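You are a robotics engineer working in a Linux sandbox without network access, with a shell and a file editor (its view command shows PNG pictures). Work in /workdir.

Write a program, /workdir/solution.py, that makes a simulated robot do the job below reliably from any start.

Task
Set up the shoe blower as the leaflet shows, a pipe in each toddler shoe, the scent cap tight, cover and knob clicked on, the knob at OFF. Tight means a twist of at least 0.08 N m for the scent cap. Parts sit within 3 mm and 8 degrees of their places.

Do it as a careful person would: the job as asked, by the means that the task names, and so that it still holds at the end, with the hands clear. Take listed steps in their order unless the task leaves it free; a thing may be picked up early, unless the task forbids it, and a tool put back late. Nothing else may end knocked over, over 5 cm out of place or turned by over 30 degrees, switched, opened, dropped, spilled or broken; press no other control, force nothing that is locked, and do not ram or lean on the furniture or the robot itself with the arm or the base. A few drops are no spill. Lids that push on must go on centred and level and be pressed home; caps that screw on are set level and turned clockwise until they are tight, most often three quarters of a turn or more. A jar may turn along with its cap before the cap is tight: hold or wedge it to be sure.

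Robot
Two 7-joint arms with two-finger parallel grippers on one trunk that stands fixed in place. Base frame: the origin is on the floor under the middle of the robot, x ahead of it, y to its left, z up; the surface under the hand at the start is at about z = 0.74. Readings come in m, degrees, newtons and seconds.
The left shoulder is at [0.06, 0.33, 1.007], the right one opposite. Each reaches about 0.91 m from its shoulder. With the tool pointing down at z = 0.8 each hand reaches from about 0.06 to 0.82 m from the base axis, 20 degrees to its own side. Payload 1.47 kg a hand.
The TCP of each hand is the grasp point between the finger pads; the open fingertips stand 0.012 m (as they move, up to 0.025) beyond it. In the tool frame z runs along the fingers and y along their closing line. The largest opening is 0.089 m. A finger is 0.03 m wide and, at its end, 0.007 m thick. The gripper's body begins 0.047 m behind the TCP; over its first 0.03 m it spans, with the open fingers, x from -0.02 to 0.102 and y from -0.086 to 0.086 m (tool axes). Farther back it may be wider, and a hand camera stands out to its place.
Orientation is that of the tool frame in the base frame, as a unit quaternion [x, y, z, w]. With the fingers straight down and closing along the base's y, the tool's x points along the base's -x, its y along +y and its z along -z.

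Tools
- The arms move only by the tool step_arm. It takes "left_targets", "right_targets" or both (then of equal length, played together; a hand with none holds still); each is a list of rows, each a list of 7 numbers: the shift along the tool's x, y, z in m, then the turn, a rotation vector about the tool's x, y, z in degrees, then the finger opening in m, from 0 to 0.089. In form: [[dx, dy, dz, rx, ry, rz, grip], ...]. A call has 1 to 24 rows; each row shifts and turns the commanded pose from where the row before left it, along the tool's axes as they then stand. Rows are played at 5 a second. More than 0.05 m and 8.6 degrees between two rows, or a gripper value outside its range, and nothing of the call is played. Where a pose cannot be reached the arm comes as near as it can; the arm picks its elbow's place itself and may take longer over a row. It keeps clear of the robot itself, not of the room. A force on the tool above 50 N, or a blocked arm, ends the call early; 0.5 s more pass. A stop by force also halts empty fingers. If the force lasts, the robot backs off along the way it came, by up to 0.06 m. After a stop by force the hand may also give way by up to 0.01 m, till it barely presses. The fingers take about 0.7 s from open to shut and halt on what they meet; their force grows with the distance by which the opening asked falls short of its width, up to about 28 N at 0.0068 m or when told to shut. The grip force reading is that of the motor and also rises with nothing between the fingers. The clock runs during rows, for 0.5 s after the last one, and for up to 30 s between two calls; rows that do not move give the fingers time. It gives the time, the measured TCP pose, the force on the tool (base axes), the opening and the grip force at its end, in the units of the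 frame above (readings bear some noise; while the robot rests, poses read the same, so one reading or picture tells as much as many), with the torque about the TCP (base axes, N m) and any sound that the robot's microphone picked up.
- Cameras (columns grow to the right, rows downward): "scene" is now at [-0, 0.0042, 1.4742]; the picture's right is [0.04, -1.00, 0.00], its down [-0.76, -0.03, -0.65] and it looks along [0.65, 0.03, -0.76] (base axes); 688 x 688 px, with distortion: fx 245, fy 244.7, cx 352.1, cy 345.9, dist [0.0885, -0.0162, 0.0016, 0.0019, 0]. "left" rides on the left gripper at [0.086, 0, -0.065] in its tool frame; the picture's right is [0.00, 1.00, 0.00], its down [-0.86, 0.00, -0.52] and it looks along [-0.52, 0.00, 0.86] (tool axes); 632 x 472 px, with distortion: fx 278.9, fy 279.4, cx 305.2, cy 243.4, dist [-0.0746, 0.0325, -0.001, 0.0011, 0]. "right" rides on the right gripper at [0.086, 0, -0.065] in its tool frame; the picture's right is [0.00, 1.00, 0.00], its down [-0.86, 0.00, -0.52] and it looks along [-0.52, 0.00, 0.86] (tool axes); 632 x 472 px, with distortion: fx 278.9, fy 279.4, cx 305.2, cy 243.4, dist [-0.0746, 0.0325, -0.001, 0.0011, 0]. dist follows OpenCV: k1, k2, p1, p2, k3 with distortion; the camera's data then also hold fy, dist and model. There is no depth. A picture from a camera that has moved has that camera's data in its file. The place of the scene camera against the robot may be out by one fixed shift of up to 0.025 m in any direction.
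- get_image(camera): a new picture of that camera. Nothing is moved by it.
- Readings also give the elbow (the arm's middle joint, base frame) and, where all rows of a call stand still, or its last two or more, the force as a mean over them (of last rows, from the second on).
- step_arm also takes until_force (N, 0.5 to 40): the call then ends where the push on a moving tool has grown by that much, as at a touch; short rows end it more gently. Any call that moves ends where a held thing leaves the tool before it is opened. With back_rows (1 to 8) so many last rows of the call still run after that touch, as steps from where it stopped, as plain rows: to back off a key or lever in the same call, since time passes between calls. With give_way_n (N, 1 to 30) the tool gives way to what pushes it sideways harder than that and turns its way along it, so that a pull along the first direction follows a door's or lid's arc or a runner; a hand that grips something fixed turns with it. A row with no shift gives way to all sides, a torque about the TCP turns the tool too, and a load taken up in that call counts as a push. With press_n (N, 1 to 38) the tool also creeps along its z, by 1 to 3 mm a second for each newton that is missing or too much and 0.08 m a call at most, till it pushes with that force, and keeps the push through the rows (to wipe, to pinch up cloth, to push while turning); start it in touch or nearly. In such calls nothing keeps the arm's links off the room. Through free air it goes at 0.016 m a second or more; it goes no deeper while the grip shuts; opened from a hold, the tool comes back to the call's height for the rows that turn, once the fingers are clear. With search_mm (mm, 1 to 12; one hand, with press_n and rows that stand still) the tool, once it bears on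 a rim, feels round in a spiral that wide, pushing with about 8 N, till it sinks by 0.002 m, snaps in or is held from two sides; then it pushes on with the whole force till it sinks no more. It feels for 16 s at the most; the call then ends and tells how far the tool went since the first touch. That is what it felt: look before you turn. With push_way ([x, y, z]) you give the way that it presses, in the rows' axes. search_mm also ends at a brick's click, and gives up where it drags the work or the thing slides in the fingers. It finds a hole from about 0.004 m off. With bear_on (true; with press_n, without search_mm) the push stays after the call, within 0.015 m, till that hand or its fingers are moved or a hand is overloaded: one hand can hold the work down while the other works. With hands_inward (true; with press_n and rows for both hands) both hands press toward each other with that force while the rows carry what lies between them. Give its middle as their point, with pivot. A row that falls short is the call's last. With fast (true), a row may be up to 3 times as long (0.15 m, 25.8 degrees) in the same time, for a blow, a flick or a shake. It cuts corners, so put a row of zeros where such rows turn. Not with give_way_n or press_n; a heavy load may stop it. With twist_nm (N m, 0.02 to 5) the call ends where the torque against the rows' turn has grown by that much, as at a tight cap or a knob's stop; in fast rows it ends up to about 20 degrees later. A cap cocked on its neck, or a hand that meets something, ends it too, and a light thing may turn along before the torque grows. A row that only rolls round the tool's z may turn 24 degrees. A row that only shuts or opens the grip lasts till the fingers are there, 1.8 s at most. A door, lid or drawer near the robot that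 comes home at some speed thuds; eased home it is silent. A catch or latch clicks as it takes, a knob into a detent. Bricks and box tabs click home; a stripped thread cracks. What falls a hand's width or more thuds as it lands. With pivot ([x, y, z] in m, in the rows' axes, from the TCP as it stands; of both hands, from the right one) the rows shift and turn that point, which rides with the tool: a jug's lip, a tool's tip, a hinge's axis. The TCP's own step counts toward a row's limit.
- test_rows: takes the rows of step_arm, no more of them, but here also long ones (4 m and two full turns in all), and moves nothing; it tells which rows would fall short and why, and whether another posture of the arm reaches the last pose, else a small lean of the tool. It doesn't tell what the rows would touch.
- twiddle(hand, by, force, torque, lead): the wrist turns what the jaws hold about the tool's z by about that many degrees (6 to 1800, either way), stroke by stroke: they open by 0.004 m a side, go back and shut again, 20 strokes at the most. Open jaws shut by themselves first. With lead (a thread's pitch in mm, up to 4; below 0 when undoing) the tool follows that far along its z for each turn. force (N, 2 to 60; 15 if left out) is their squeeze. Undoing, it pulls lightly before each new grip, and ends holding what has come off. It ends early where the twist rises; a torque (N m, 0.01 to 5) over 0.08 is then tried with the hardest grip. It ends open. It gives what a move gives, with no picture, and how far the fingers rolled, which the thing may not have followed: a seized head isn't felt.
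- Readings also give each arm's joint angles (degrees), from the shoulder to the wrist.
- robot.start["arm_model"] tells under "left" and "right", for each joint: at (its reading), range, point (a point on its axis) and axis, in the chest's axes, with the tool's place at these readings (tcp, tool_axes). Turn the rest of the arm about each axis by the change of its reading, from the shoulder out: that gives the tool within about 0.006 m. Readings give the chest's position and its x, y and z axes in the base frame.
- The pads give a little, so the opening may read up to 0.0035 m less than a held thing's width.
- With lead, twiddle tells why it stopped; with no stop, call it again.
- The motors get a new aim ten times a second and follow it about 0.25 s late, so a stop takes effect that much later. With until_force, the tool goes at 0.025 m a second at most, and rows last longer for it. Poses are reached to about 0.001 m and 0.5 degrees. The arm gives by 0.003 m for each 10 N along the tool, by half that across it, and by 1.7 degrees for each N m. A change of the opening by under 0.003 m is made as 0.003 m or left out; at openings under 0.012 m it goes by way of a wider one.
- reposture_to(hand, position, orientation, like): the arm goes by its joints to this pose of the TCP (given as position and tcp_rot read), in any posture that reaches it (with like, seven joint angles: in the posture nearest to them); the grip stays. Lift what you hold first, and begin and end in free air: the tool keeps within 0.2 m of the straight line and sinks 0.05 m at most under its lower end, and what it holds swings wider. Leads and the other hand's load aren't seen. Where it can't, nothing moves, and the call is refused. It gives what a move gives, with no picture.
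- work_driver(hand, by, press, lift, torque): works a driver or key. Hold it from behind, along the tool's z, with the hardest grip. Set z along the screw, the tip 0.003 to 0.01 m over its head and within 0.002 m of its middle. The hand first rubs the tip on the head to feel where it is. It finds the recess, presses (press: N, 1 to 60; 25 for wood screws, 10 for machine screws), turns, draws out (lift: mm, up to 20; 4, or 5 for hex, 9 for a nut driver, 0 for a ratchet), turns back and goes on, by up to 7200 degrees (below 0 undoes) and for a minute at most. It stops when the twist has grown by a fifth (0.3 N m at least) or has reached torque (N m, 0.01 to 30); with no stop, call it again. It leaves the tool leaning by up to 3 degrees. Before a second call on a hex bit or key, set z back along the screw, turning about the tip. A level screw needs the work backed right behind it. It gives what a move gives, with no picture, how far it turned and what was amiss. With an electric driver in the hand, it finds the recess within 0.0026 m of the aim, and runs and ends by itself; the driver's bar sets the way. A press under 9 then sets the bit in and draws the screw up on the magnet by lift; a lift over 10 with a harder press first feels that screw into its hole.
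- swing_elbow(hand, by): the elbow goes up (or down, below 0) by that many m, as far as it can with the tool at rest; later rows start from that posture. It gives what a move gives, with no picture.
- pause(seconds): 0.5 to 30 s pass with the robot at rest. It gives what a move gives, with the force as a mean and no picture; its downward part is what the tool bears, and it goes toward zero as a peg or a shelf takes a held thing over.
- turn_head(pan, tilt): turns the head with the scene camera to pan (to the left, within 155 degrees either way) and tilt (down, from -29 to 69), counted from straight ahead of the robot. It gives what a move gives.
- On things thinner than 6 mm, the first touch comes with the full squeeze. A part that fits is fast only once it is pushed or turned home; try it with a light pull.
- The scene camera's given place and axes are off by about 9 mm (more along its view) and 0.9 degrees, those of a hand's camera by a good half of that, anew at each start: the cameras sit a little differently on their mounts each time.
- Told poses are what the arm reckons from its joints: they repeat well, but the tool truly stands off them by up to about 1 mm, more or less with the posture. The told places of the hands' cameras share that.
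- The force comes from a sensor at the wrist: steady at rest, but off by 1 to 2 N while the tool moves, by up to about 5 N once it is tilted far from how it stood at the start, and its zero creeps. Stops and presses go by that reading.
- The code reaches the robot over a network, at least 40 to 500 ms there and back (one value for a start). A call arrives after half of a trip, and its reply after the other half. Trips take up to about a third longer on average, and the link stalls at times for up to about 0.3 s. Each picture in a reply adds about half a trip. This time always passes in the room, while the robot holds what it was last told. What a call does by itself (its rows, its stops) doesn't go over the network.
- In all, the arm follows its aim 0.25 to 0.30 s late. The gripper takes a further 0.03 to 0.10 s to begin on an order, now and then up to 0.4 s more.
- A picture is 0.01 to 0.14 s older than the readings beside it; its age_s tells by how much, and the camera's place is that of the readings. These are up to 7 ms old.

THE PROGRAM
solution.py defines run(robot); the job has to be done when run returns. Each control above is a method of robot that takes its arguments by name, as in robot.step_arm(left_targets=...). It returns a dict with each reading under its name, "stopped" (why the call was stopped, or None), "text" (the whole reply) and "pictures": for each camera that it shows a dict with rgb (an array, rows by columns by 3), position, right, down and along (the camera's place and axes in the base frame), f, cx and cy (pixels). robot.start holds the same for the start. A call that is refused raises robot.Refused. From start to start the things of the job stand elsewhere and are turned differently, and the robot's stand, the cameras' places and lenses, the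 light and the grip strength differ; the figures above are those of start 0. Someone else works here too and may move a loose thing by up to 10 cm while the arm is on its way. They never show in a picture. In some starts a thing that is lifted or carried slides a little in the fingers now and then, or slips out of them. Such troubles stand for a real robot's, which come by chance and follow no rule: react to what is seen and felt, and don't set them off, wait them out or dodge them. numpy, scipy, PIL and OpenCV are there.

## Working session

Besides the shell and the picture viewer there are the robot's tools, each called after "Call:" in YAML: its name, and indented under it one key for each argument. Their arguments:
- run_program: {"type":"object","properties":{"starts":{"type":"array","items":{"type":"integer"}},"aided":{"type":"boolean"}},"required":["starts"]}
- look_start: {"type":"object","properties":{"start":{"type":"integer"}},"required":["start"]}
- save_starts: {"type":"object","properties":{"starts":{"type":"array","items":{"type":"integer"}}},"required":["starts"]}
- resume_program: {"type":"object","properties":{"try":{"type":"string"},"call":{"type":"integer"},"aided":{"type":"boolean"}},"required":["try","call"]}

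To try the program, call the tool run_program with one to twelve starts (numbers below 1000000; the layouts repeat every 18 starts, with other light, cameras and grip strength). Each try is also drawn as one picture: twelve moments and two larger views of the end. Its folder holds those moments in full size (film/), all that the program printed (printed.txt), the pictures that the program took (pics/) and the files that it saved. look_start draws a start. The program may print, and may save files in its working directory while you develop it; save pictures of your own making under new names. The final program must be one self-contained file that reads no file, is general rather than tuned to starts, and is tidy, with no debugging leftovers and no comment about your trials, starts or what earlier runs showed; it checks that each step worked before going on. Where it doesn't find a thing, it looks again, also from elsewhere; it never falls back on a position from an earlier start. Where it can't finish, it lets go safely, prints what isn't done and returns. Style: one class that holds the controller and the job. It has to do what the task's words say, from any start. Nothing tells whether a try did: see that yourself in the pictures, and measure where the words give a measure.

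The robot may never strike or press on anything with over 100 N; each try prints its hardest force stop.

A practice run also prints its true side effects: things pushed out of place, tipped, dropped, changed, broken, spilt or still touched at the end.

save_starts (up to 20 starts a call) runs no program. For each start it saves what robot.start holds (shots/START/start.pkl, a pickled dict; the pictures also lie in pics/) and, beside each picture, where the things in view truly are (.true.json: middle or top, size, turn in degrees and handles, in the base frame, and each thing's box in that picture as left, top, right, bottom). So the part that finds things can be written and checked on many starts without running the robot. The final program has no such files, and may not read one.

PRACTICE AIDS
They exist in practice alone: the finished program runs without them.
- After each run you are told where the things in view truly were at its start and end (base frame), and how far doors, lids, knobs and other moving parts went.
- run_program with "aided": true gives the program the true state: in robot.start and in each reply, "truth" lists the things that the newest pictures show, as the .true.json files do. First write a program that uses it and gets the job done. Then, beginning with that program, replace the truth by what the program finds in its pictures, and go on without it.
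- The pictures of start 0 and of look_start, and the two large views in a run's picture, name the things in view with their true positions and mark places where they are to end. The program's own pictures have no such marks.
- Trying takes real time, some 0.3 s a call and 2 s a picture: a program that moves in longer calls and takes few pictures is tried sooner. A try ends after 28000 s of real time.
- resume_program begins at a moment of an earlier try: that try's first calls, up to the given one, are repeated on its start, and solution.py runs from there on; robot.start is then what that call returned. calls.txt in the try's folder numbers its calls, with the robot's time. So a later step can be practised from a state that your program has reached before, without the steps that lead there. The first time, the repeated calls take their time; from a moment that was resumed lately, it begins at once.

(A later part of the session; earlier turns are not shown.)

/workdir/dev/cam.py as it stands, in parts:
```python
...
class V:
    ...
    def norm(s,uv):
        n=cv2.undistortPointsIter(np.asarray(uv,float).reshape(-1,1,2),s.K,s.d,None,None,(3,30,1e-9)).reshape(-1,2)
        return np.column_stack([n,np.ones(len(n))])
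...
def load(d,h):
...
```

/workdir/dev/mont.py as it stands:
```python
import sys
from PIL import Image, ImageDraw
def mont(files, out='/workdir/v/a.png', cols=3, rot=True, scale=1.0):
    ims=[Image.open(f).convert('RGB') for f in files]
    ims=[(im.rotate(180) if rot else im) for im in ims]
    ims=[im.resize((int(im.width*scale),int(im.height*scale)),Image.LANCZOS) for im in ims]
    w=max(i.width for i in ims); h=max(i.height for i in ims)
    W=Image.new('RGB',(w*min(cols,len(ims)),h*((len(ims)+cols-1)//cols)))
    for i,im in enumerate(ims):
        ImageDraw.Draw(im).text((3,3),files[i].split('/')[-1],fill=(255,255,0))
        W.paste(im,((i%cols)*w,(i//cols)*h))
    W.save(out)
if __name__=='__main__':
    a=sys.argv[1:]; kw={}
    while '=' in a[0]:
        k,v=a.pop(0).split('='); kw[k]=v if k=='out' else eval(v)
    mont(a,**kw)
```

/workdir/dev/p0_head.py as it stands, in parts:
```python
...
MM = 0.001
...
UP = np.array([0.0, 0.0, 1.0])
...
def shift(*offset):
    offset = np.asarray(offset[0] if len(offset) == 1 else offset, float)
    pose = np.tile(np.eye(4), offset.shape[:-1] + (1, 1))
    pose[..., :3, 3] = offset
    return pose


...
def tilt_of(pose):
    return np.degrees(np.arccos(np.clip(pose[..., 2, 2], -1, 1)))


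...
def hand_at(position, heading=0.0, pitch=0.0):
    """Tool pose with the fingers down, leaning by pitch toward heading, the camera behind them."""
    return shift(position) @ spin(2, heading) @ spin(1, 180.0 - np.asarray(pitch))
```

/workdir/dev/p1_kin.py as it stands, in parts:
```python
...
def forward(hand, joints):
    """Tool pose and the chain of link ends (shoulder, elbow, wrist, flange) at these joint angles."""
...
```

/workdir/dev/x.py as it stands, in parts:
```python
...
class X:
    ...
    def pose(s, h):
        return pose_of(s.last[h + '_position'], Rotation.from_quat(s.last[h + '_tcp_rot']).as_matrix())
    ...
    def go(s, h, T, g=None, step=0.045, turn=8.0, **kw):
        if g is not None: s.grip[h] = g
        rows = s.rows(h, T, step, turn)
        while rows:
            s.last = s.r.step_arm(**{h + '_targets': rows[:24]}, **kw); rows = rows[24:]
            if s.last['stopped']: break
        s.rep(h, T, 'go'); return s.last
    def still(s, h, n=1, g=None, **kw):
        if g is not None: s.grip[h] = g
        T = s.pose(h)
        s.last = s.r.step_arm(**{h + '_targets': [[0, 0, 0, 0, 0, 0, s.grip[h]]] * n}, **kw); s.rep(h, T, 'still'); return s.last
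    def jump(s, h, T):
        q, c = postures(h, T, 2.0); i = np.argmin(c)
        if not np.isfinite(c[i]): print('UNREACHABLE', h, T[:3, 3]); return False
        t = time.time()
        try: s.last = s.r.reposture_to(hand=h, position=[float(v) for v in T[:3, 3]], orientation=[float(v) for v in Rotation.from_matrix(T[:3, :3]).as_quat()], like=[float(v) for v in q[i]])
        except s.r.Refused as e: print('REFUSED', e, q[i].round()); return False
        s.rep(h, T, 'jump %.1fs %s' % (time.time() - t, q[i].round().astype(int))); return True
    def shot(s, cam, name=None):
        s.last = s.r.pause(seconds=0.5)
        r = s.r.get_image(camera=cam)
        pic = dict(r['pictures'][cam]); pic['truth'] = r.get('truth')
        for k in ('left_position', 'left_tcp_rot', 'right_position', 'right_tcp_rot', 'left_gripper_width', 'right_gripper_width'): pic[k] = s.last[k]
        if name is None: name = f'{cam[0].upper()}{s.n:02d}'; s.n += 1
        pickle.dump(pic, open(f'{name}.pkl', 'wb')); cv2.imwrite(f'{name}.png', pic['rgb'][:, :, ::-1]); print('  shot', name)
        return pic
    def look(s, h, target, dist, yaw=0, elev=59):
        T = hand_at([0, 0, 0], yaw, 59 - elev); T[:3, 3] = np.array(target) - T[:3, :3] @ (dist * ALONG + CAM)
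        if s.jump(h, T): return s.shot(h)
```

View /workdir/v/b.png

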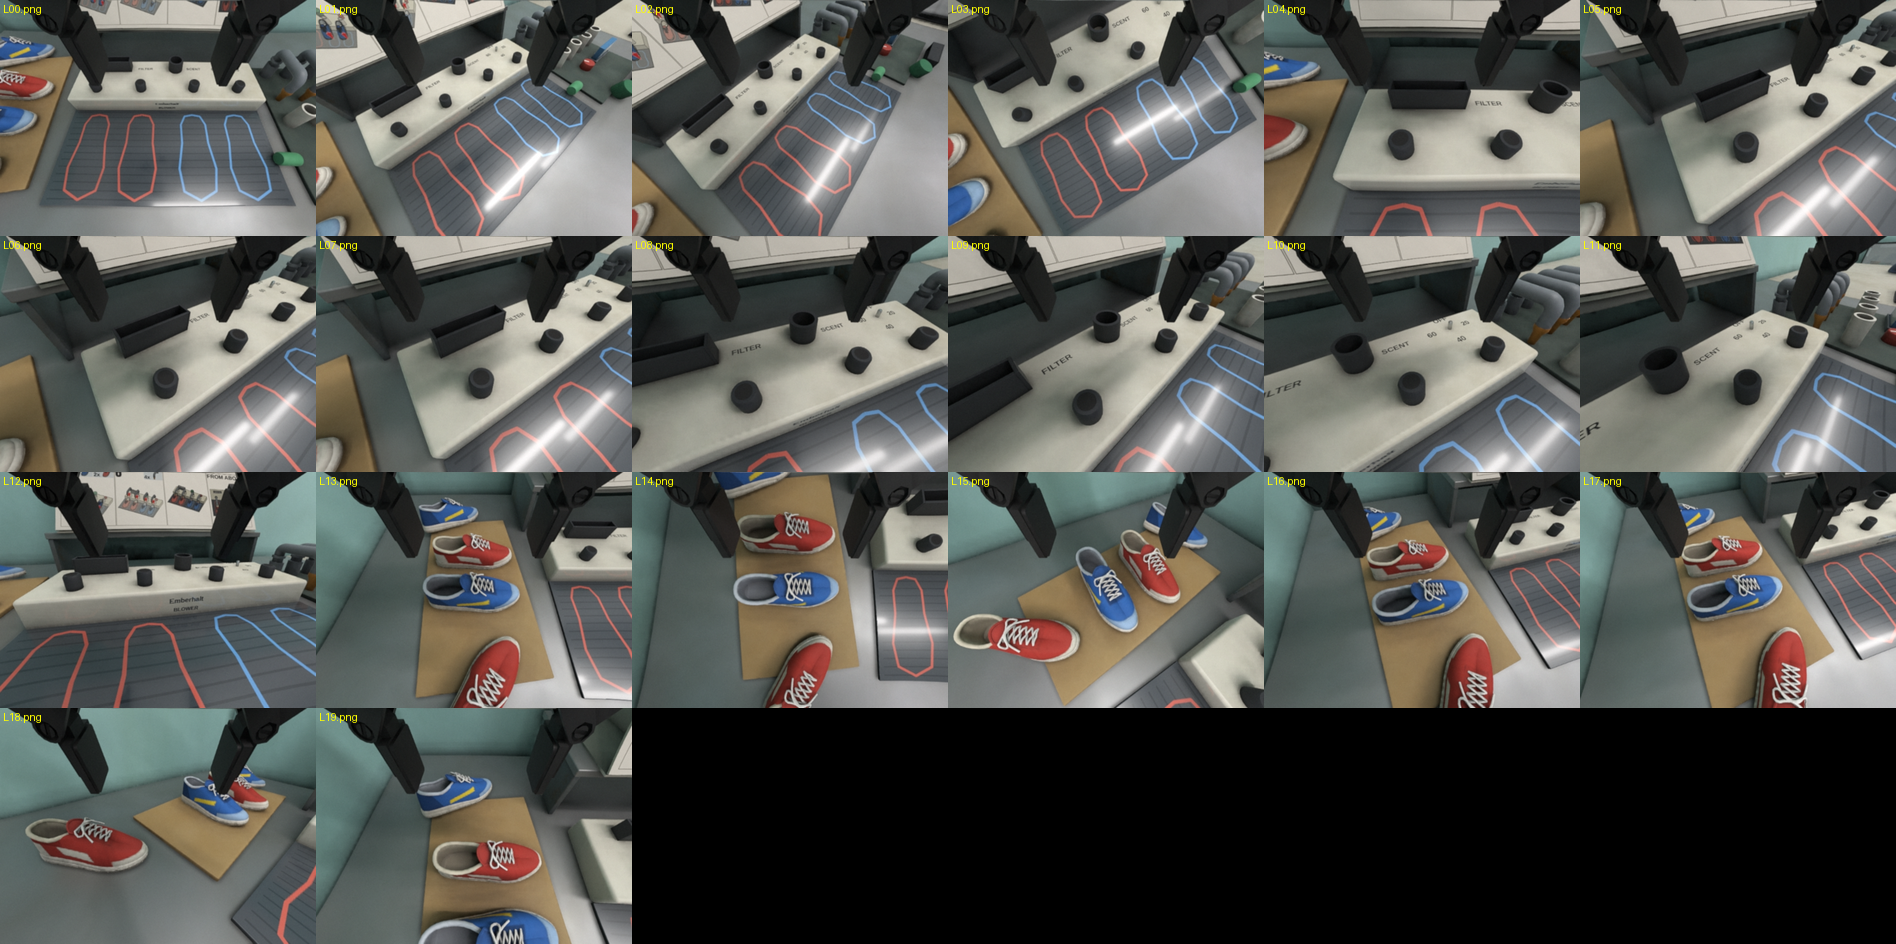

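View /workdir/v/a.png

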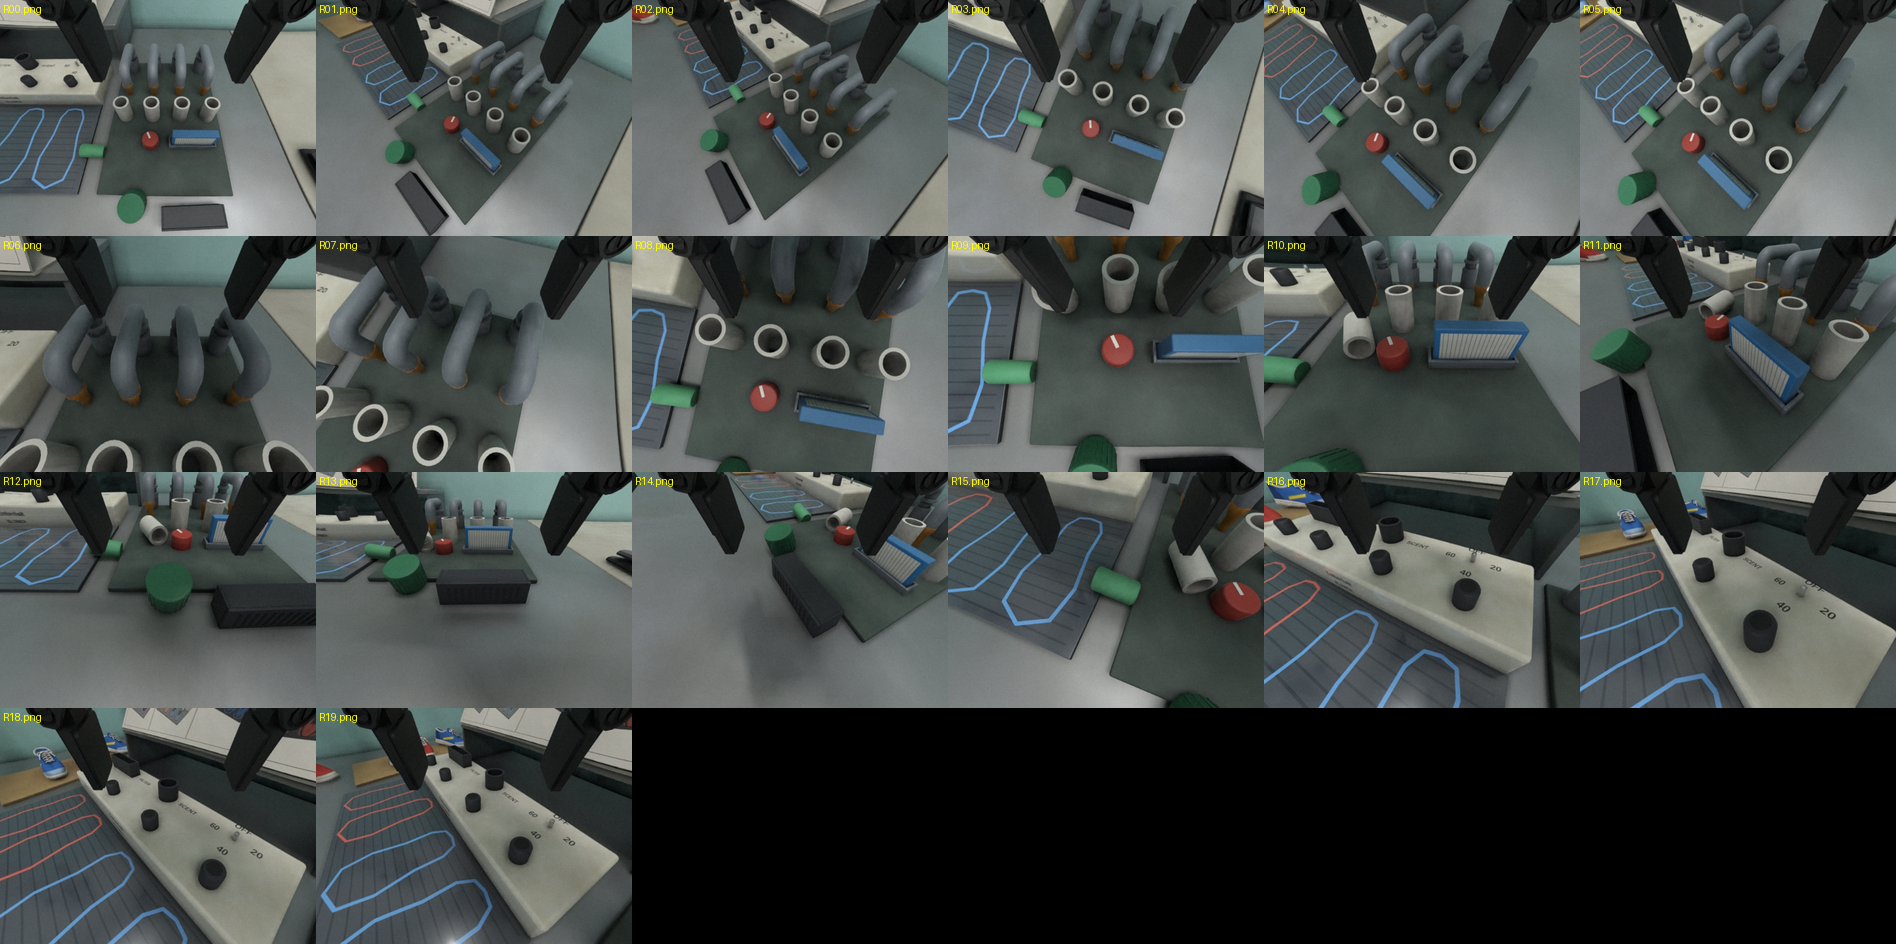

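```bash
cd /workdir; cat > dev/lay.py <<'E'
import json,glob,sys
for s in range(18):
    T={}
    for f in glob.glob(f'shots/{s}/pics/*.true.json'):
        for k in json.load(open(f))['things']: T[(k['name'],tuple(k['centre']))]=k
    T=list(T.values())
    t=[k for k in T if k['name']=='riser tube' and k['yaw']==-90]; ox=t[0]['centre'][0]+.059
    f=[k for k in T if k['name']=='air pipe' and k['yaw']==-90]
    oy=[y for y in (0.068,0.118,0.168) if all(min(abs(k['centre'][1]-(y-.273-.058*i)) for i in range(4))<.002 for k in f)]
    out=[]
    for k in sorted(T,key=lambda k:k['name']):
        n={'riser tube':'R','air pipe':'P','air filter':'F','scent cartridge':'C','scent cap':'K','filter cover':'V','red toddler shoe':'r','blue toddler shoe':'b'}[k['name']]
        if n in 'RP' and k['yaw']==-90 and k['tilt']==0: continue
        out.append(f"{n}({1000*(k['centre'][0]-ox):.0f},{1000*(k['centre'][1]-oy[0]):.0f},{1000*k['centre'][2]-740:.0f}|{k['yaw']:.0f},{k['tilt']})")
    print(s,round(ox,3),oy,len(T),' '.join(out))
E
python3 dev/lay.py
```

```text
0 0.712 [0.068] 16 F(-119,-410,30|-90,0) P(10,-519,16|90,88) b(-78,350,38|-85,0) b(116,351,38|-79,0) V(-182,-410,22|-90,0) r(-166,331,38|-78,0) r(12,355,38|-84,0) K(-224,-241,19|-176,13) C(-122,-273,29|-90,0)
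1 0.662 [0.068] 16 F(-119,-410,30|-90,0) b(-68,344,38|-94,0) b(154,399,38|59,0) V(-226,-409,20|58,9) r(-199,335,38|27,0) r(35,402,38|89,0) R(-64,-402,33|-160,0) R(-80,-451,33|172,0) K(-218,-299,22|-153,23) C(-155,-393,29|-98,0)
2 0.662 [0.068] 16 F(-119,-410,30|-90,0) P(4,-532,13|-85,91) b(-77,342,38|-93,0) b(134,347,38|88,0) V(-344,-427,14|34,0) r(-217,340,38|2,6) r(2,350,38|89,0) R(-81,-252,33|-171,0) K(-202,-338,23|180,0) C(-140,-244,29|-122,0)
3 0.662 [0.168] 16 F(-119,-410,30|-90,0) b(-67,357,38|-87,0) b(161,419,37|-55,11) V(-239,-400,14|92,90) r(-205,345,38|-36,7) r(24,359,38|-86,0) K(-224,-309,20|125,17) C(-141,-223,16|5,80)
4 0.662 [0.168] 16 F(-119,-410,30|-90,0) b(-69,342,38|-94,0) b(113,429,38|98,0) V(-263,-395,14|3,0) r(-159,336,38|-87,0) r(21,333,38|-93,0) K(-179,-289,23|162,0) C(-122,-273,29|-90,0)
5 0.662 [0.118] 16 F(-119,-410,30|-90,0) b(-99,340,38|-87,0) b(80,359,38|-79,0) V(-377,-346,14|-150,0) r(-188,323,38|-80,0) r(-25,426,38|100,0) K(-223,-320,20|-51,17) C(-122,-273,29|-90,0)
6 0.662 [0.118] 16 F(-151,-424,30|97,0) b(-93,350,38|-89,0) b(101,419,38|95,0) V(-267,-394,14|84,0) r(-217,353,38|122,0) r(-3,348,38|-88,0) K(-182,-308,23|90,0) C(-106,-277,29|-152,0)
7 0.662 [0.118] 16 F(-119,-410,30|-90,0) P(107,-252,31|94,13) P(100,-445,31|107,15) b(-77,342,38|-93,0) b(128,304,38|-129,0) V(-182,-410,22|-90,0) r(-198,310,38|-85,0) r(10,377,38|-93,0) R(-69,-273,33|127,0) R(-78,-436,33|-166,0) K(-221,-314,21|-58,20) C(-152,-223,15|-128,78)
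8 0.712 [0.118] 16 F(-119,-410,30|-90,0) b(-68,333,38|-91,0) b(140,385,38|46,0) V(-182,-410,22|-90,0) r(-158,322,38|-84,0) r(22,327,38|-90,0) K(-181,-255,23|156,0) C(-122,-273,29|-90,0)
9 0.662 [0.068] 16 F(-119,-410,30|-90,0) b(-77,342,38|-93,0) b(138,421,38|89,0) V(-224,-429,21|-43,8) r(-167,334,38|-86,0) r(35,437,38|-81,6) K(-222,-310,21|-89,19) C(-139,-221,16|178,78)
10 0.662 [0.168] 16 F(-119,-410,30|-90,0) b(-77,342,38|-93,0) b(143,417,38|-158,0) V(-195,-429,22|52,0) r(-167,334,38|-86,0) r(13,334,38|-92,0) K(-182,-308,23|90,0) C(-106,-223,15|-22,78)
11 0.712 [0.068] 16 F(-119,-410,30|-90,0) P(92,-462,27|130,22) b(-71,363,38|-91,0) b(109,368,38|-83,0) V(-182,-410,22|-90,0) r(-193,318,38|134,0) r(19,358,38|-90,0) R(-59,-398,33|107,0) K(-229,-289,19|122,14) C(-142,-246,29|18,0)
12 0.662 [0.068] 16 F(-144,-441,30|-90,0) P(47,-273,49|-89,0) P(106,-311,29|-73,37) b(-72,349,38|-91,0) b(159,386,37|169,6) V(-182,-410,22|-90,0) r(-199,352,38|-144,0) r(11,430,38|95,0) R(-65,-254,33|-167,0) R(-92,-391,33|-158,0) K(-205,-282,23|-143,0) C(-122,-273,29|-90,0)
13 0.662 [0.118] 16 F(-119,-410,30|-90,0) P(80,-234,30|-59,29) P(6,-472,17|68,84) b(-86,362,38|-94,0) b(138,366,38|8,0) V(-302,-402,14|-19,0) r(-215,337,38|-106,0) r(3,352,38|-93,0) K(-211,-298,23|64,0) C(-145,-274,29|-167,0)
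14 0.662 [0.068] 16 F(-119,-410,30|-90,0) P(114,-473,13|77,91) b(-77,342,38|-93,0) b(136,354,38|-3,0) V(-310,-418,14|-140,0) r(-204,346,38|10,0) r(13,334,38|-92,0) K(-207,-272,23|82,0) C(-148,-221,16|128,78)
15 0.662 [0.068] 16 F(-99,-430,30|-90,0) P(85,-521,14|37,95) b(-77,342,38|-93,0) b(137,407,38|-145,0) V(-222,-389,21|115,11) r(-167,334,38|-86,0) r(13,334,38|-92,0) R(-153,-452,33|76,0) K(-179,-290,23|-156,0) C(-122,-273,29|-90,0)
16 0.662 [0.068] 16 F(-119,-410,30|-90,0) b(-70,351,38|-92,0) b(136,349,38|77,0) V(-182,-410,22|-90,0) r(-160,341,38|-85,0) r(20,344,38|-91,0) R(-67,-394,33|-30,0) K(-189,-279,23|-73,0) C(-123,-254,29|-67,0)
17 0.662 [0.068] 16 F(-119,-410,30|-90,0) b(-80,352,38|-95,0) b(151,405,38|132,8) V(-389,-370,14|-102,0) r(-212,333,38|-114,0) r(10,340,38|-94,0) K(-220,-319,21|82,20) C(-148,-252,29|40,0)
```

```bash
cd /workdir/dev; cat >> x.py <<'E'
    def t(s, name, near=None):
        T = [k for k in s.truth if name in k['name']]
        if near is not None: T.sort(key=lambda k: np.linalg.norm(np.array(k['centre'][:2]) - near[:2]))
        return T[0]
    def up(s, h, dz, **kw):
        return s.go(h, shift(0, 0, dz) @ s.pose(h), **kw)
    def pick(s, h, T, w, rise=0.07, g=0.0):
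        s.still(h, 1, g=w)
        s.jump(h, shift(0, 0, rise + 0.03) @ T); s.go(h, shift(0, 0, 0.02) @ T); s.go(h, T, until_force=10)
        s.still(h, 1, g=g); s.still(h, 2); s.up(h, rise)
    def probe(s, h, T, n, dz=0.001, limit=25):
        """from commanded pose T step down, logging"""
        d = T[:3, :3].T @ np.array([0, 0, -dz])
        for i in range(n):
            s.last = s.r.step_arm(**{h + '_targets': [[*map(float, d), 0, 0, 0, s.grip[h]]]}); s.brief(h)
            if np.linalg.norm(s.last[h + '_wrist_force']) > limit: break
    def brief(s, h):
        extra = {k: v for k, v in s.last.items() if not (k.startswith(('left_', 'right_', 'chest', 'head')) or k in ('text', 'pictures', 'truth', 'time_s') or 'allow a turn' in k) and v}
        print('   ', s.last[h + '_position'], 'F', s.last[h + '_wrist_force'], 'M', s.last[h + '_torque'], 'w', s.last[h + '_gripper_width'], extra or '')
    def press(s, h, n, rows=3, **kw):
        way = s.pose(h)[:3, :3].T @ -UP
        s.last = s.r.step_arm(**{h + '_targets': [[0, 0, 0, 0, 0, 0, s.grip[h]]] * rows}, press_n=n, push_way=[float(v) for v in way], **kw); print('press', n, kw, s.last['time_s']); s.brief(h)
    def tell(s, cam, *names):
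        p = s.shot(cam)
        for k in p['truth'] or []:
            if any(n in k['name'] for n in names): print('   T', k['name'], k['centre'], k['yaw'], k['tilt'], k.get('foot_top_z'))
def tip(w): return (25.3 - 55 + np.sqrt(55 ** 2 - (w * 500 - 8.5) ** 2)) * MM
def hold_at(point, heading, pitch, w):
    """tool pose such that the middle of the finger tips' end is at point"""
    return hand_at(point, heading, pitch) @ shift(0, 0, -tip(w))
E
cat > e5.py <<'E'
def run(robot):
    sys.stdout = open('log.txt', 'w', buffering=1)
    x = X(robot); x.truth = robot.start['truth']; O = np.array([0.662, 0.068, 0.74]); h = 'right'
    x.jump('left', hand_at([0.40, 0.42, 1.02], -45))
    c = np.array(x.t('cartridge')['centre'])
    x.pick(h, hold_at(c + [0, 0, 0.021 - 0.014], 20, 25, 0.024), 0.05, 0.09)
    x.shot(h)
    T = hold_at(O + [0.062, -0.020, 0.072 + 0.028], 25, 25, 0.024)
    x.jump(h, shift(0, 0, 0.03) @ T); x.go(h, shift(0, 0, 0.004) @ T); x.shot(h)
    x.probe(h, T, 12, 0.002, 8); x.tell(h, 'cartr')
    x.still(h, 2, g=0.05); x.up(h, 0.06); x.tell(h, 'cartr')
    # knob
    k = O + [-0.119, -0.330, 0.008]
    x.look(h, k, 0.2, 0)
    x.pick(h, hold_at(k + [0, 0, 0.009], 45, 25, 0.031), 0.05, 0.09)
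    x.shot(h)
    T = hold_at(O + [0.062, -0.140, 0.059 + 0.009], 21, 25, 0.031)
    x.jump(h, shift(0, 0, 0.03) @ T); x.go(h, shift(0, 0, 0.004) @ T); x.shot(h)
    x.probe(h, T, 26, 0.001, 25); x.shot(h)
    x.still(h, 2, g=0.05); x.up(h, 0.06); x.shot(h)
    # cap
    c = np.array(x.t('scent cap')['centre'])
    x.pick(h, hold_at(c + [0, 0, -0.004], 20, 25, 0.04), 0.07, 0.09)
    x.shot(h)
    T = hold_at(O + [0.062, -0.020, 0.072 + 0.011], 45, 25, 0.04)
    x.jump(h, shift(0, 0, 0.04) @ T); x.go(h, shift(0, 0, 0.006) @ T); x.shot(h)
    x.probe(h, T, 20, 0.001, 8); x.tell(h, 'cartr', 'cap')
E
cat p0_head.py p1_kin.py x.py e5.py > ../solution.py
```

```text
(no output)
```

Call:
run_program:
  starts: [16]
  aided: true

```text
start 16: the program ran to its end; ended at 111 s after 94 calls; force stops 1, the hardest at 50 N; side effects: blower lid is still touched; picture: runs/008_start16/film.png
truly, at the start (base frame, m): riser tube middle [0.603, -0.205, 0.773], turned -90.0 degrees; air pipe middle [0.709, -0.205, 0.789], turned -90.0 degrees; riser tube middle [0.603, -0.263, 0.773], turned -90.0 degrees; air pipe middle [0.709, -0.263, 0.789], turned -90.0 degrees; riser tube middle [0.595, -0.326, 0.773], turned -30.0 degrees; air pipe middle [0.709, -0.321, 0.789], turned -90.0 degrees; riser tube middle [0.603, -0.379, 0.773], turned -90.0 degrees; air pipe middle [0.709, -0.379, 0.789], turned -90.0 degrees; air filter middle [0.543, -0.342, 0.77], turned -90.0 degrees; scent cartridge middle [0.539, -0.186, 0.769], turned -67.0 degrees; red toddler shoe middle [0.502, 0.409, 0.778], turned -85.0 degrees; red toddler shoe middle [0.682, 0.412, 0.778], turned -91.0 degrees; blue toddler shoe middle [0.592, 0.419, 0.778], turned -92.0 degrees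; blue toddler shoe middle [0.798, 0.417, 0.778], turned 77.0 degrees; filter cover middle [0.48, -0.342, 0.762], turned -90.0 degrees; scent cap middle [0.473, -0.211, 0.763], turned -73.0 degrees
truly, at the end (base frame, m): riser tube middle [0.603, -0.205, 0.773], turned -90.0 degrees; air pipe middle [0.709, -0.205, 0.789], turned -90.0 degrees; riser tube middle [0.603, -0.263, 0.773], turned -90.0 degrees; air pipe middle [0.709, -0.263, 0.789], turned -90.0 degrees; riser tube middle [0.595, -0.326, 0.773], turned -30.0 degrees; air pipe middle [0.709, -0.321, 0.789], turned -90.0 degrees; riser tube middle [0.603, -0.379, 0.773], turned -90.0 degrees; air pipe middle [0.709, -0.379, 0.789], turned -90.0 degrees; air filter middle [0.543, -0.341, 0.77], turned -90.0 degrees; scent cartridge middle [0.727, 0.053, 0.824], turned -54.0 degrees; red toddler shoe middle [0.502, 0.409, 0.778], turned -85.0 degrees; red toddler shoe middle [0.682, 0.412, 0.778], turned -91.0 degrees; blue toddler shoe middle [0.592, 0.419, 0.778], turned -92.0 degrees; blue toddler shoe middle [0.798, 0.417, 0.778], turned 77.0 degrees; filter cover middle [0.48, -0.342, 0.762], turned -90.0 degrees; scent cap middle [0.715, 0.03, 0.845], turned -35.0 degrees
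```

```bash
cd /workdir; cut -c1-230 runs/008_start16/log.txt; python3 dev/mont.py scale=0.62 cols=4 runs/008_start16/R*.png
```

```text
jump 3.0s [-154   30  147  131  -17   75  136] left t6.2 [0.4  0.42 1.02] err [-0.4 -0.2  0.3] 0.3 F [0.0, -0.1, -0.1] w 0.0888 j [-154   31  146  132  -17   75  136] 
still right t7.5 [ 0.3848 -0.2569  1.064 ] err [0. 0. 0.] 0.1 F [-0.1, 0.3, -0.4] w 0.05 j [  73  -43  -42  126  -27   89 -139] 
jump 2.0s [ -89   21  104  139  -41   26 -154] right t11.5 [ 0.529  -0.1896  0.9188] err [-0.1 -0.1  0.5] 0.3 F [-0.1, -0.6, 0.4] w 0.05 j [ -86   24  102  138  -46   28 -151] 
go right t12.9 [ 0.529  -0.1896  0.8188] err [ 0.1  0.3 -0.6] 0.4 F [-0.3, -0.4, 0.2] w 0.05 j [ -43   19   51  139  -62    8 -137] 
go right t14.3 [ 0.529  -0.1896  0.7988] err [ 0.5 -0.1  0.5] 0.2 F [0.0, -0.5, 0.2] w 0.05 j [ -36   21   43  138  -71    7 -128] 
still right t15.5 [ 0.5295 -0.1897  0.7993] err [-0.1 -0.1  0.2] 0.0 F [0.2, -0.1, 0.8] w 0.024 j [ -36   21   43  138  -71    7 -128] 
still right t16.5 [ 0.5294 -0.1898  0.7995] err [0. 0. 0.] 0.0 F [0.2, -0.1, 0.8] w 0.024 j [ -36   21   43  138  -71    7 -128] 
go right t17.6 [ 0.5294 -0.1898  0.8895] err [-0.4  0.4 -0.2] 0.1 F [0.6, -0.5, 0.3] w 0.024 j [ -79   17   93  141  -41   19 -154] 
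  shot R00
jump 2.5s [   7   50   35   72  -41   43 -154] right t21.4 [0.7144 0.0435 0.8928] err [ 0.6 -0.  -0. ] 0.3 F [-0.2, 0.0, 0.3] w 0.024 j [   8   50   35   72  -40   43 -154] 
go right t22.4 [0.7144 0.0435 0.8668] err [-0.8  0.2 -0.1] 0.5 F [-0.2, -0.3, 0.4] w 0.024 j [   8   52   34   73  -41   41 -153] 
  shot R01
    [0.7139, 0.0436, 0.8646] F [0.1, -0.4, 0.3] M [0.04, 0.04, 0.02] w 0.024 
    [0.7137, 0.0434, 0.8623] F [-0.1, -0.7, 0.4] M [0.07, 0.02, 0.04] w 0.024 
    [0.7137, 0.0435, 0.8608] F [-0.1, -0.3, 0.4] M [0.02, 0.02, 0.02] w 0.024 
    [0.7138, 0.0437, 0.8585] F [-0.2, -0.5, 0.3] M [0.05, 0.01, 0.03] w 0.024 
    [0.714, 0.0437, 0.8574] F [0.7, -0.2, 2.3] M [0.04, 0.03, 0.02] w 0.024 
    [0.7139, 0.0437, 0.8573] F [-1.1, -1.4, 5.2] M [0.01, 0.04, 0.02] w 0.024 
    [0.7144, 0.044, 0.8563] F [-0.6, -0.7, 5.4] M [0.02, -0.01, 0.01] w 0.024 
    [0.7145, 0.0443, 0.8544] F [0.3, -0.6, 6.0] M [0.05, -0.01, 0.02] w 0.024 
    [0.7145, 0.0443, 0.8544] F [-0.7, -1.3, 7.7] M [0.04, 0.0, 0.01] w 0.024 
    [0.7144, 0.0443, 0.8544] F [-2.0, -2.2, 10.1] M [0.0, 0.03, 0.01] w 0.024 
  shot R02
   T scent cartridge [0.724, 0.049, 0.824] -62.0 1 [0.803, 0.845]
still right t35.7 [0.7144 0.0443 0.8544] err [ 0.  -0.1  0. ] 0.0 F [-0.1, -0.3, 0.5] w 0.0496 j [   8   53   33   74  -42   39 -152] 
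go right t36.9 [0.7144 0.0442 0.9144] err [-0.7 -0.4 -8.1] 0.6 F [-0.2, -0.4, 0.6] w 0.0496 j [   8   49   36   71  -39   45 -155] 
  shot R03
   T scent cartridge [0.724, 0.049, 0.824] -62.0 1 [0.803, 0.845]
jump 1.4s [ -54   20   64  125  -24   49 -154] right t40.4 [ 0.5257 -0.262   0.8548] err [-0.3 -0.4 -0.4] 0.3 F [-0.1, -0.2, 0.1] w 0.0496 j [ -55   21   66  125  -25   49 -153] 
  shot R04
still right t43.3 [ 0.5254 -0.2623  0.8544] err [0. 0. 0.] 0.0 F [-0.1, -0.1, 0.1] w 0.0496 j [ -55   21   66  125  -25   49 -153] 
jump 3.4s [-98  14 102 140   7  25 130] right t49.6 [ 0.5356 -0.2694  0.8995] err [-0.6  0.  -0. ] 0.4 F [-0.4, -0.6, 0.6] w 0.0496 j [-99  14 102 140   9  25 129] 
go right t50.8 [ 0.5356 -0.2694  0.7995] err [ 0.  -0.1  0.1] 0.4 F [-0.2, -0.6, 0.5] w 0.0496 j [-54  22  56 142   3   8 129] 
go right t52.3 [ 0.5356 -0.2694  0.7795] err [0.8 2.8 3.4] 0.8 F [-0.2, 4.6, 7.3] w 0.0492 j [-48  24  50 142   2   4 129] 
still right t53.5 [ 0.5364 -0.2666  0.7829] err [ 2.5 -5.6  5.2] 0.8 F [-0.4, -0.4, 1.3] w 0.0 j [-50  23  51 142   2   5 129] {'stopped': 'stopped in row 1 (right hand): the force on the tool passed its limit at 50 N (the reading
still right t54.5 [ 0.5389 -0.2722  0.7881] err [-0.1  0.3  0. ] 0.2 F [-0.2, -0.3, 0.4] w 0.0 j [-50  23  51 142   2   5 129] {'stops so far': '1, the hardest at 50 N'}
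go right t55.5 [ 0.5388 -0.2719  0.8781] err [-0.7  0.  -0.3] 0.4 F [-0.2, -0.1, 1.1] w 0.0 j [-87  11  90 141  16  20 123] {'stops so far': '1, the hardest at 50 N'}
  shot R05
jump 3.9s [  -8   43   36   91  -42   32 -154] right t63.0 [ 0.7142 -0.0758  0.8605] err [-0.1  0.4 -0.3] 0.1 F [-0.2, -0.4, 0.5] w 0.0 j [  -8   43   37   91  -43   33 -153] {'stops so far': '1, the hardest at 50 N'}
go right t63.8 [ 0.7142 -0.0758  0.8345] err [-0.2 -0.2  1.2] 0.2 F [-0.3, 0.6, 0.6] w 0.0 j [  -7   45   35   91  -45   30 -152] {'stops so far': '1, the hardest at 50 N'}
  shot R06
    [0.7141, -0.0762, 0.8339] F [0.0, -0.4, 0.5] M [0.03, 0.04, 0.03] w 0.0 {'stops so far': '1, the hardest at 50 N'}
    [0.7142, -0.0765, 0.8325] F [-0.1, -0.2, 0.6] M [0.02, 0.03, 0.01] w 0.0 {'stops so far': '1, the hardest at 50 N'}
    [0.7142, -0.0762, 0.8315] F [-0.2, -0.4, 0.6] M [0.04, 0.02, 0.02] w 0.0 {'stops so far': '1, the hardest at 50 N'}
    [0.714, -0.076, 0.8306] F [-0.1, -0.3, 0.7] M [0.04, 0.03, 0.02] w 0.0 {'stops so far': '1, the hardest at 50 N'}
    [0.7141, -0.076, 0.8296] F [0.0, -0.4, 0.7] M [0.03, 0.04, 0.02] w 0.0 {'stops so far': '1, the hardest at 50 N'}
    [0.714, -0.0761, 0.8284] F [0.0, -0.5, 0.5] M [0.06, 0.02, 0.02] w 0.0 {'stops so far': '1, the hardest at 50 N'}
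    [0.714, -0.0761, 0.8284] F [-0.1, -0.6, 0.7] M [0.06, 0.02, 0.02] w 0.0 {'stops so far': '1, the hardest at 50 N'}
    [0.7141, -0.076, 0.8274] F [0.2, -0.4, 0.6] M [0.04, 0.06, 0.02] w 0.0 {'stops so far': '1, the hardest at 50 N'}
    [0.714, -0.0761, 0.8264] F [-0.1, -0.4, 0.5] M [0.04, 0.03, 0.02] w 0.0 {'stops so far': '1, the hardest at 50 N'}
    [0.714, -0.076, 0.8253] F [-0.1, -0.4, 0.6] M [0.04, 0.01, 0.01] w 0.0 {'stops so far': '1, the hardest at 50 N'}
    [0.714, -0.0758, 0.8241] F [-0.3, -0.4, 0.8] M [0.03, 0.01, 0.01] w 0.0 {'stops so far': '1, the hardest at 50 N'}
    [0.7141, -0.0756, 0.8231] F [-0.4, -0.2, 0.7] M [0.02, -0.03, 0.0] w 0.0 {'stops so far': '1, the hardest at 50 N'}
    [0.7146, -0.076, 0.8218] F [-0.3, -0.3, 0.6] M [0.02, -0.02, 0.01] w 0.0 {'stops so far': '1, the hardest at 50 N'}
    [0.7142, -0.076, 0.8209] F [-0.4, -0.1, 0.7] M [-0.01, -0.01, 0.0] w 0.0 {'stops so far': '1, the hardest at 50 N'}
    [0.7141, -0.0761, 0.8199] F [-0.1, -0.2, 0.7] M [0.01, 0.02, 0.01] w 0.0 {'stops so far': '1, the hardest at 50 N'}
    [0.7142, -0.076, 0.82] F [-0.5, -0.3, 2.5] M [0.0, 0.01, 0.0] w 0.0 {'stops so far': '1, the hardest at 50 N'}
    [0.7142, -0.076, 0.8199] F [-0.9, -0.5, 4.2] M [0.0, 0.01, -0.01] w 0.0 {'stops so far': '1, the hardest at 50 N'}
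    [0.7142, -0.076, 0.8199] F [-1.8, -1.1, 5.5] M [0.01, 0.02, 0.0] w 0.0 {'stops so far': '1, the hardest at 50 N'}
    [0.7142, -0.076, 0.8199] F [-2.5, -1.4, 6.7] M [0.01, 0.01, -0.01] w 0.0 {'stops so far': '1, the hardest at 50 N'}
    [0.7141, -0.076, 0.8199] F [-3.3, -1.8, 8.1] M [0.0, 0.02, -0.01] w 0.0 {'stops so far': '1, the hardest at 50 N'}
    [0.7141, -0.076, 0.8198] F [-4.0, -2.1, 9.4] M [0.0, 0.04, -0.01] w 0.0 {'stops so far': '1, the hardest at 50 N'}
    [0.7141, -0.076, 0.8198] F [-5.1, -2.8, 11.0] M [0.01, 0.06, 0.01] w 0.0 {'stops so far': '1, the hardest at 50 N'}
    [0.7141, -0.076, 0.8198] F [-5.0, -2.7, 10.9] M [0.0, 0.05, 0.01] w 0.0 {'stops so far': '1, the hardest at 50 N'}
    [0.7141, -0.076, 0.8198] F [-5.7, -3.1, 12.3] M [0.02, 0.07, 0.02] w 0.0 {'stops so far': '1, the hardest at 50 N'}
    [0.7141, -0.076, 0.8198] F [-6.4, -3.3, 13.5] M [-0.01, 0.08, 0.0] w 0.0 {'stops so far': '1, the hardest at 50 N'}
    [0.7141, -0.076, 0.8198] F [-7.3, -3.7, 14.8] M [-0.01, 0.08, 0.0] w 0.0 {'stops so far': '1, the hardest at 50 N'}
  shot R07
still right t90.5 [ 0.7141 -0.076   0.8198] err [-0.6 -0.2 -0.4] 0.2 F [-0.2, -0.3, 0.5] w 0.0504 j [  -6   46   33   92  -47   28 -150] {'stops so far': '1, the hardest at 50 N'}
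go right t91.6 [ 0.7135 -0.0762  0.8794] err [  1.4   0.2 -11. ] 0.5 F [0.1, -0.9, -0.2] w 0.0504 j [  -9   43   37   90  -42   34 -154] {'stops so far': '1, the hardest at 50 N'}
  shot R08
still right t93.9 [ 0.7151 -0.0761  0.8687] err [0.  0.1 0. ] 0.0 F [-0.2, -0.5, 0.4] w 0.0704 j [  -9   43   37   90  -42   34 -154] {'stops so far': '1, the hardest at 50 N'}
jump 1.5s [-117   25  127  154  -43   22 -154] right t96.7 [ 0.4634 -0.2145  0.9008] err [-0.   0.2 -0.4] 0.2 F [0.0, -0.6, 0.7] w 0.0704 j [-113   27  123  153  -48   24 -150] {'stops so far': '1, the hardest at 50 N'}
go right t98.4 [ 0.4634 -0.2145  0.8008] err [-0.4  0.3  0.3] 0.3 F [0.5, -0.4, 0.3] w 0.0704 j [ -70   23   73  149  -90   12 -116] {'stops so far': '1, the hardest at 50 N'}
go right t99.9 [ 0.4634 -0.2145  0.7808] err [-0.  -0.3 -0.1] 0.6 F [0.0, -0.5, 0.7] w 0.0704 j [ -64   28   67  147  -99   16 -109] {'stops so far': '1, the hardest at 50 N'}
still right t101.6 [ 0.4634 -0.2148  0.7807] err [-0.1 -0.1  0. ] 0.0 F [0.0, -0.4, 0.6] w 0.0396 j [ -64   28   67  147  -99   16 -109] {'stops so far': '1, the hardest at 50 N'}
still right t102.7 [ 0.4633 -0.2149  0.7807] err [0. 0. 0.] 0.0 F [0.0, -0.3, 0.6] w 0.0396 j [ -64   28   67  147  -99   16 -109] {'stops so far': '1, the hardest at 50 N'}
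go right t103.7 [ 0.4633 -0.2149  0.8707] err [-0.4 -0.1  0.3] 0.0 F [-0.1, -0.2, 0.5] w 0.0396 j [ -98   32  106  152  -66   26 -137] {'stops so far': '1, the hardest at 50 N'}
  shot R09
REFUSED it found no way there; nothing moved [ 30.  46.  -3.  72.  14.  39. 154.]
go right t107.5 [0.7168 0.0408 0.8508] err [-1.5 -8.7  7.4] 0.8 F [-16.2, -20.9, 12.8] w 0.0392 j [  -7   64   59   71  -58   48 -172] {'stops so far': '1, the hardest at 50 N'}
  shot R10
    [0.7165, 0.0329, 0.8589] F [-14.2, -19.2, 13.7] M [-0.41, 0.4, 0.07] w 0.0392 {'stops so far': '1, the hardest at 50 N'}
  shot R11
   T scent cartridge [0.727, 0.053, 0.824] -54.0 21 [0.799, 0.849]
   T scent cap [0.715, 0.03, 0.845] -35.0 22 [0.822, 0.867]
```

View /workdir/v/a.png

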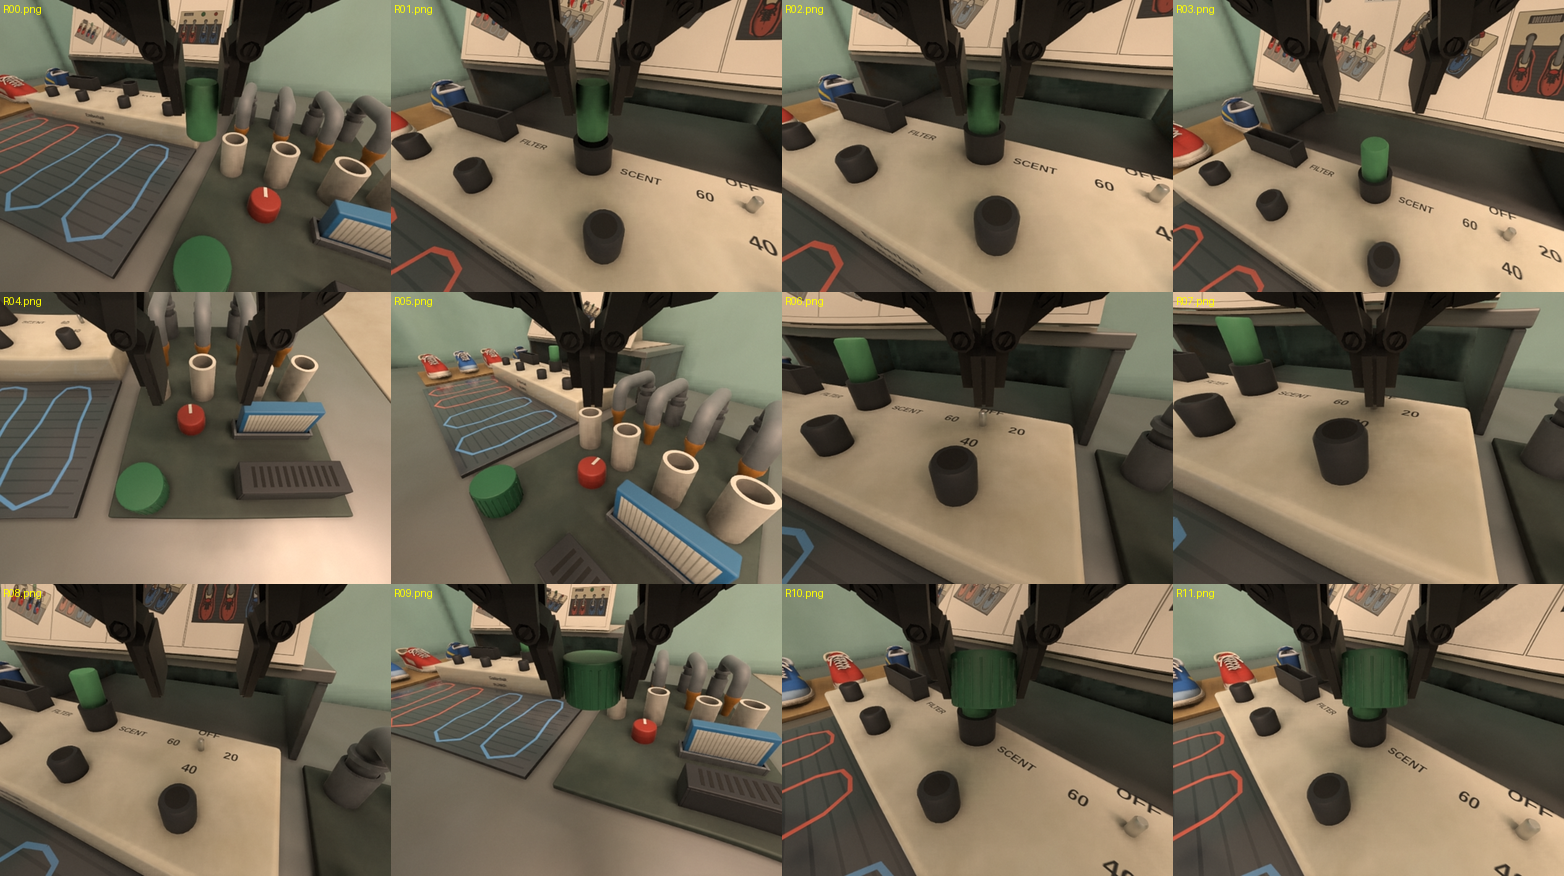

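```bash
cd /workdir/dev; cat > k3.py <<'E'
exec(open('/workdir/dev/dv.py').read())
a=np.array([-98,32,106,152,-66,26,-137.]); b=np.array([30,46,-3,72,14,39,154.])
for a,b in [(a,b),(np.array([-87,11,90,141,16,20,123.]),np.array([-8,43,36,91,-42,32,-154.])),(np.array([-79,17,93,141,-41,19,-154.]),np.array([7,50,35,72,-41,43,-154.]))]:
    T,ch=forward('right',a+np.linspace(0,1,9)[:,None]*(b-a)); print(T[:,:3,3].T); print(tilt_of(T))
E
python3 k3.py
sed -i "s/ or 'allow a turn' in k)/ or 'allow a turn' in k or 'so far' in k)/g" x.py
cat > e6.py <<'E'
def run(robot):
    sys.stdout = open('log.txt', 'w', buffering=1)
    x = X(robot); x.truth = robot.start['truth']; O = np.array([0.662, 0.068, 0.74]); h = 'right'
    x.jump('left', hand_at([0.40, 0.42, 1.02], -45))
    c = np.array(x.t('cartridge')['centre'])
    x.pick(h, hold_at(c + [0, 0, 0.021 - 0.014], 20, 25, 0.024), 0.05, 0.09)
    T = hold_at(O + [0.062, -0.020, 0.072 + 0.028], 25, 25, 0.024)
    x.jump(h, shift(0, 0, 0.03) @ T); x.go(h, shift(0, 0, -0.002) @ T)
    for n in (5, 10, 15, 20, 25, 30): x.press(h, n, 5)
    x.tell(h, 'cartr')
    x.still(h, 2, g=0.05); x.up(h, 0.06); x.tell(h, 'cartr')
    # knob
    k = O + [-0.119, -0.330, 0.008]
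    x.pick(h, hold_at(k + [0, 0, 0.009], 12, 25, 0.031), 0.041, 0.09)
    x.shot(h)
    T = hold_at(O + [0.062, -0.140, 0.059 + 0.009], 12-10, 25, 0.031)
    x.jump(h, shift(0, 0, 0.03) @ T); x.go(h, shift(0, 0, 0.003) @ T); x.shot(h)
    for n in (3, 6, 10, 15, 20, 25, 30): x.press(h, n, 5)
    x.shot(h)
    x.still(h, 2, g=0.05); x.up(h, 0.06); x.shot(h)
    # cap
    c = np.array(x.t('scent cap')['centre'])
    x.pick(h, hold_at(c + [0, 0, -0.004], 20, 25, 0.04), 0.07, 0.09)
    T = hold_at(O + [0.062, -0.020, 0.072 + 0.011], 25, 25, 0.04)
    x.jump(h, shift(0, 0, 0.05) @ T); x.go(h, shift(0, 0, 0.02) @ T); x.shot(h)
    x.go(h, shift(0, 0, -0.02) @ T, until_force=4); x.tell(h, 'cartr', 'cap')
E
cat p0_head.py p1_kin.py x.py e6.py > ../solution.py
```

```text
[[ 0.46  0.51  0.55  0.59  0.62  0.65  0.68  0.71  0.72]
 [-0.21 -0.2  -0.19 -0.17 -0.16 -0.13 -0.1  -0.04  0.04]
 [ 0.87  0.87  0.86  0.84  0.82  0.81  0.81  0.83  0.89]]
[155.42 156.75 158.21 159.59 160.91 162.06 162.38 160.45 155.34]
[[ 0.54  0.57  0.6   0.62  0.65  0.67  0.69  0.7   0.71]
 [-0.28 -0.25 -0.22 -0.2  -0.18 -0.15 -0.13 -0.1  -0.08]
 [ 0.88  0.91  0.93  0.94  0.94  0.93  0.91  0.89  0.86]]
[154.42 151.55 149.75 149.06 149.42 150.67 152.48 154.19 154.82]
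[[ 0.53  0.57  0.6   0.63  0.66  0.69  0.7   0.72  0.72]
 [-0.18 -0.16 -0.13 -0.11 -0.09 -0.06 -0.03 -0.    0.04]
 [ 0.89  0.93  0.95  0.96  0.96  0.95  0.93  0.91  0.89]]
[155.06 151.55 149.34 148.39 148.6  149.76 151.51 153.31 154.46]
```

Call:
run_program:
  starts: [16]
  aided: true

```text
start 16: the program ran to its end; ended at 91 s after 62 calls; force stops 0; side effects: blower lid is still touched; picture: runs/009_start16/film.png
truly, at the start (base frame, m): riser tube middle [0.603, -0.205, 0.773], turned -90.0 degrees; air pipe middle [0.709, -0.205, 0.789], turned -90.0 degrees; riser tube middle [0.603, -0.263, 0.773], turned -90.0 degrees; air pipe middle [0.709, -0.263, 0.789], turned -90.0 degrees; riser tube middle [0.595, -0.326, 0.773], turned -30.0 degrees; air pipe middle [0.709, -0.321, 0.789], turned -90.0 degrees; riser tube middle [0.603, -0.379, 0.773], turned -90.0 degrees; air pipe middle [0.709, -0.379, 0.789], turned -90.0 degrees; air filter middle [0.543, -0.342, 0.77], turned -90.0 degrees; scent cartridge middle [0.539, -0.186, 0.769], turned -67.0 degrees; red toddler shoe middle [0.502, 0.409, 0.778], turned -85.0 degrees; red toddler shoe middle [0.682, 0.412, 0.778], turned -91.0 degrees; blue toddler shoe middle [0.592, 0.419, 0.778], turned -92.0 degrees; blue toddler shoe middle [0.798, 0.417, 0.778], turned 77.0 degrees; filter cover middle [0.48, -0.342, 0.762], turned -90.0 degrees; scent cap middle [0.473, -0.211, 0.763], turned -73.0 degrees
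truly, at the end (base frame, m): riser tube middle [0.603, -0.205, 0.773], turned -90.0 degrees; air pipe middle [0.709, -0.205, 0.789], turned -90.0 degrees; riser tube middle [0.603, -0.263, 0.773], turned -90.0 degrees; air pipe middle [0.709, -0.263, 0.789], turned -90.0 degrees; riser tube middle [0.595, -0.326, 0.773], turned -30.0 degrees; air pipe middle [0.709, -0.321, 0.789], turned -90.0 degrees; riser tube middle [0.603, -0.379, 0.773], turned -90.0 degrees; air pipe middle [0.709, -0.379, 0.789], turned -90.0 degrees; air filter middle [0.543, -0.342, 0.77], turned -90.0 degrees; scent cartridge middle [0.725, 0.049, 0.814], turned -61.0 degrees; red toddler shoe middle [0.502, 0.409, 0.778], turned -85.0 degrees; red toddler shoe middle [0.682, 0.412, 0.778], turned -91.0 degrees; blue toddler shoe middle [0.592, 0.419, 0.778], turned -92.0 degrees; blue toddler shoe middle [0.798, 0.417, 0.778], turned 77.0 degrees; filter cover middle [0.48, -0.342, 0.762], turned -90.0 degrees; scent cap middle [0.724, 0.048, 0.826], turned -68.0 degrees
```

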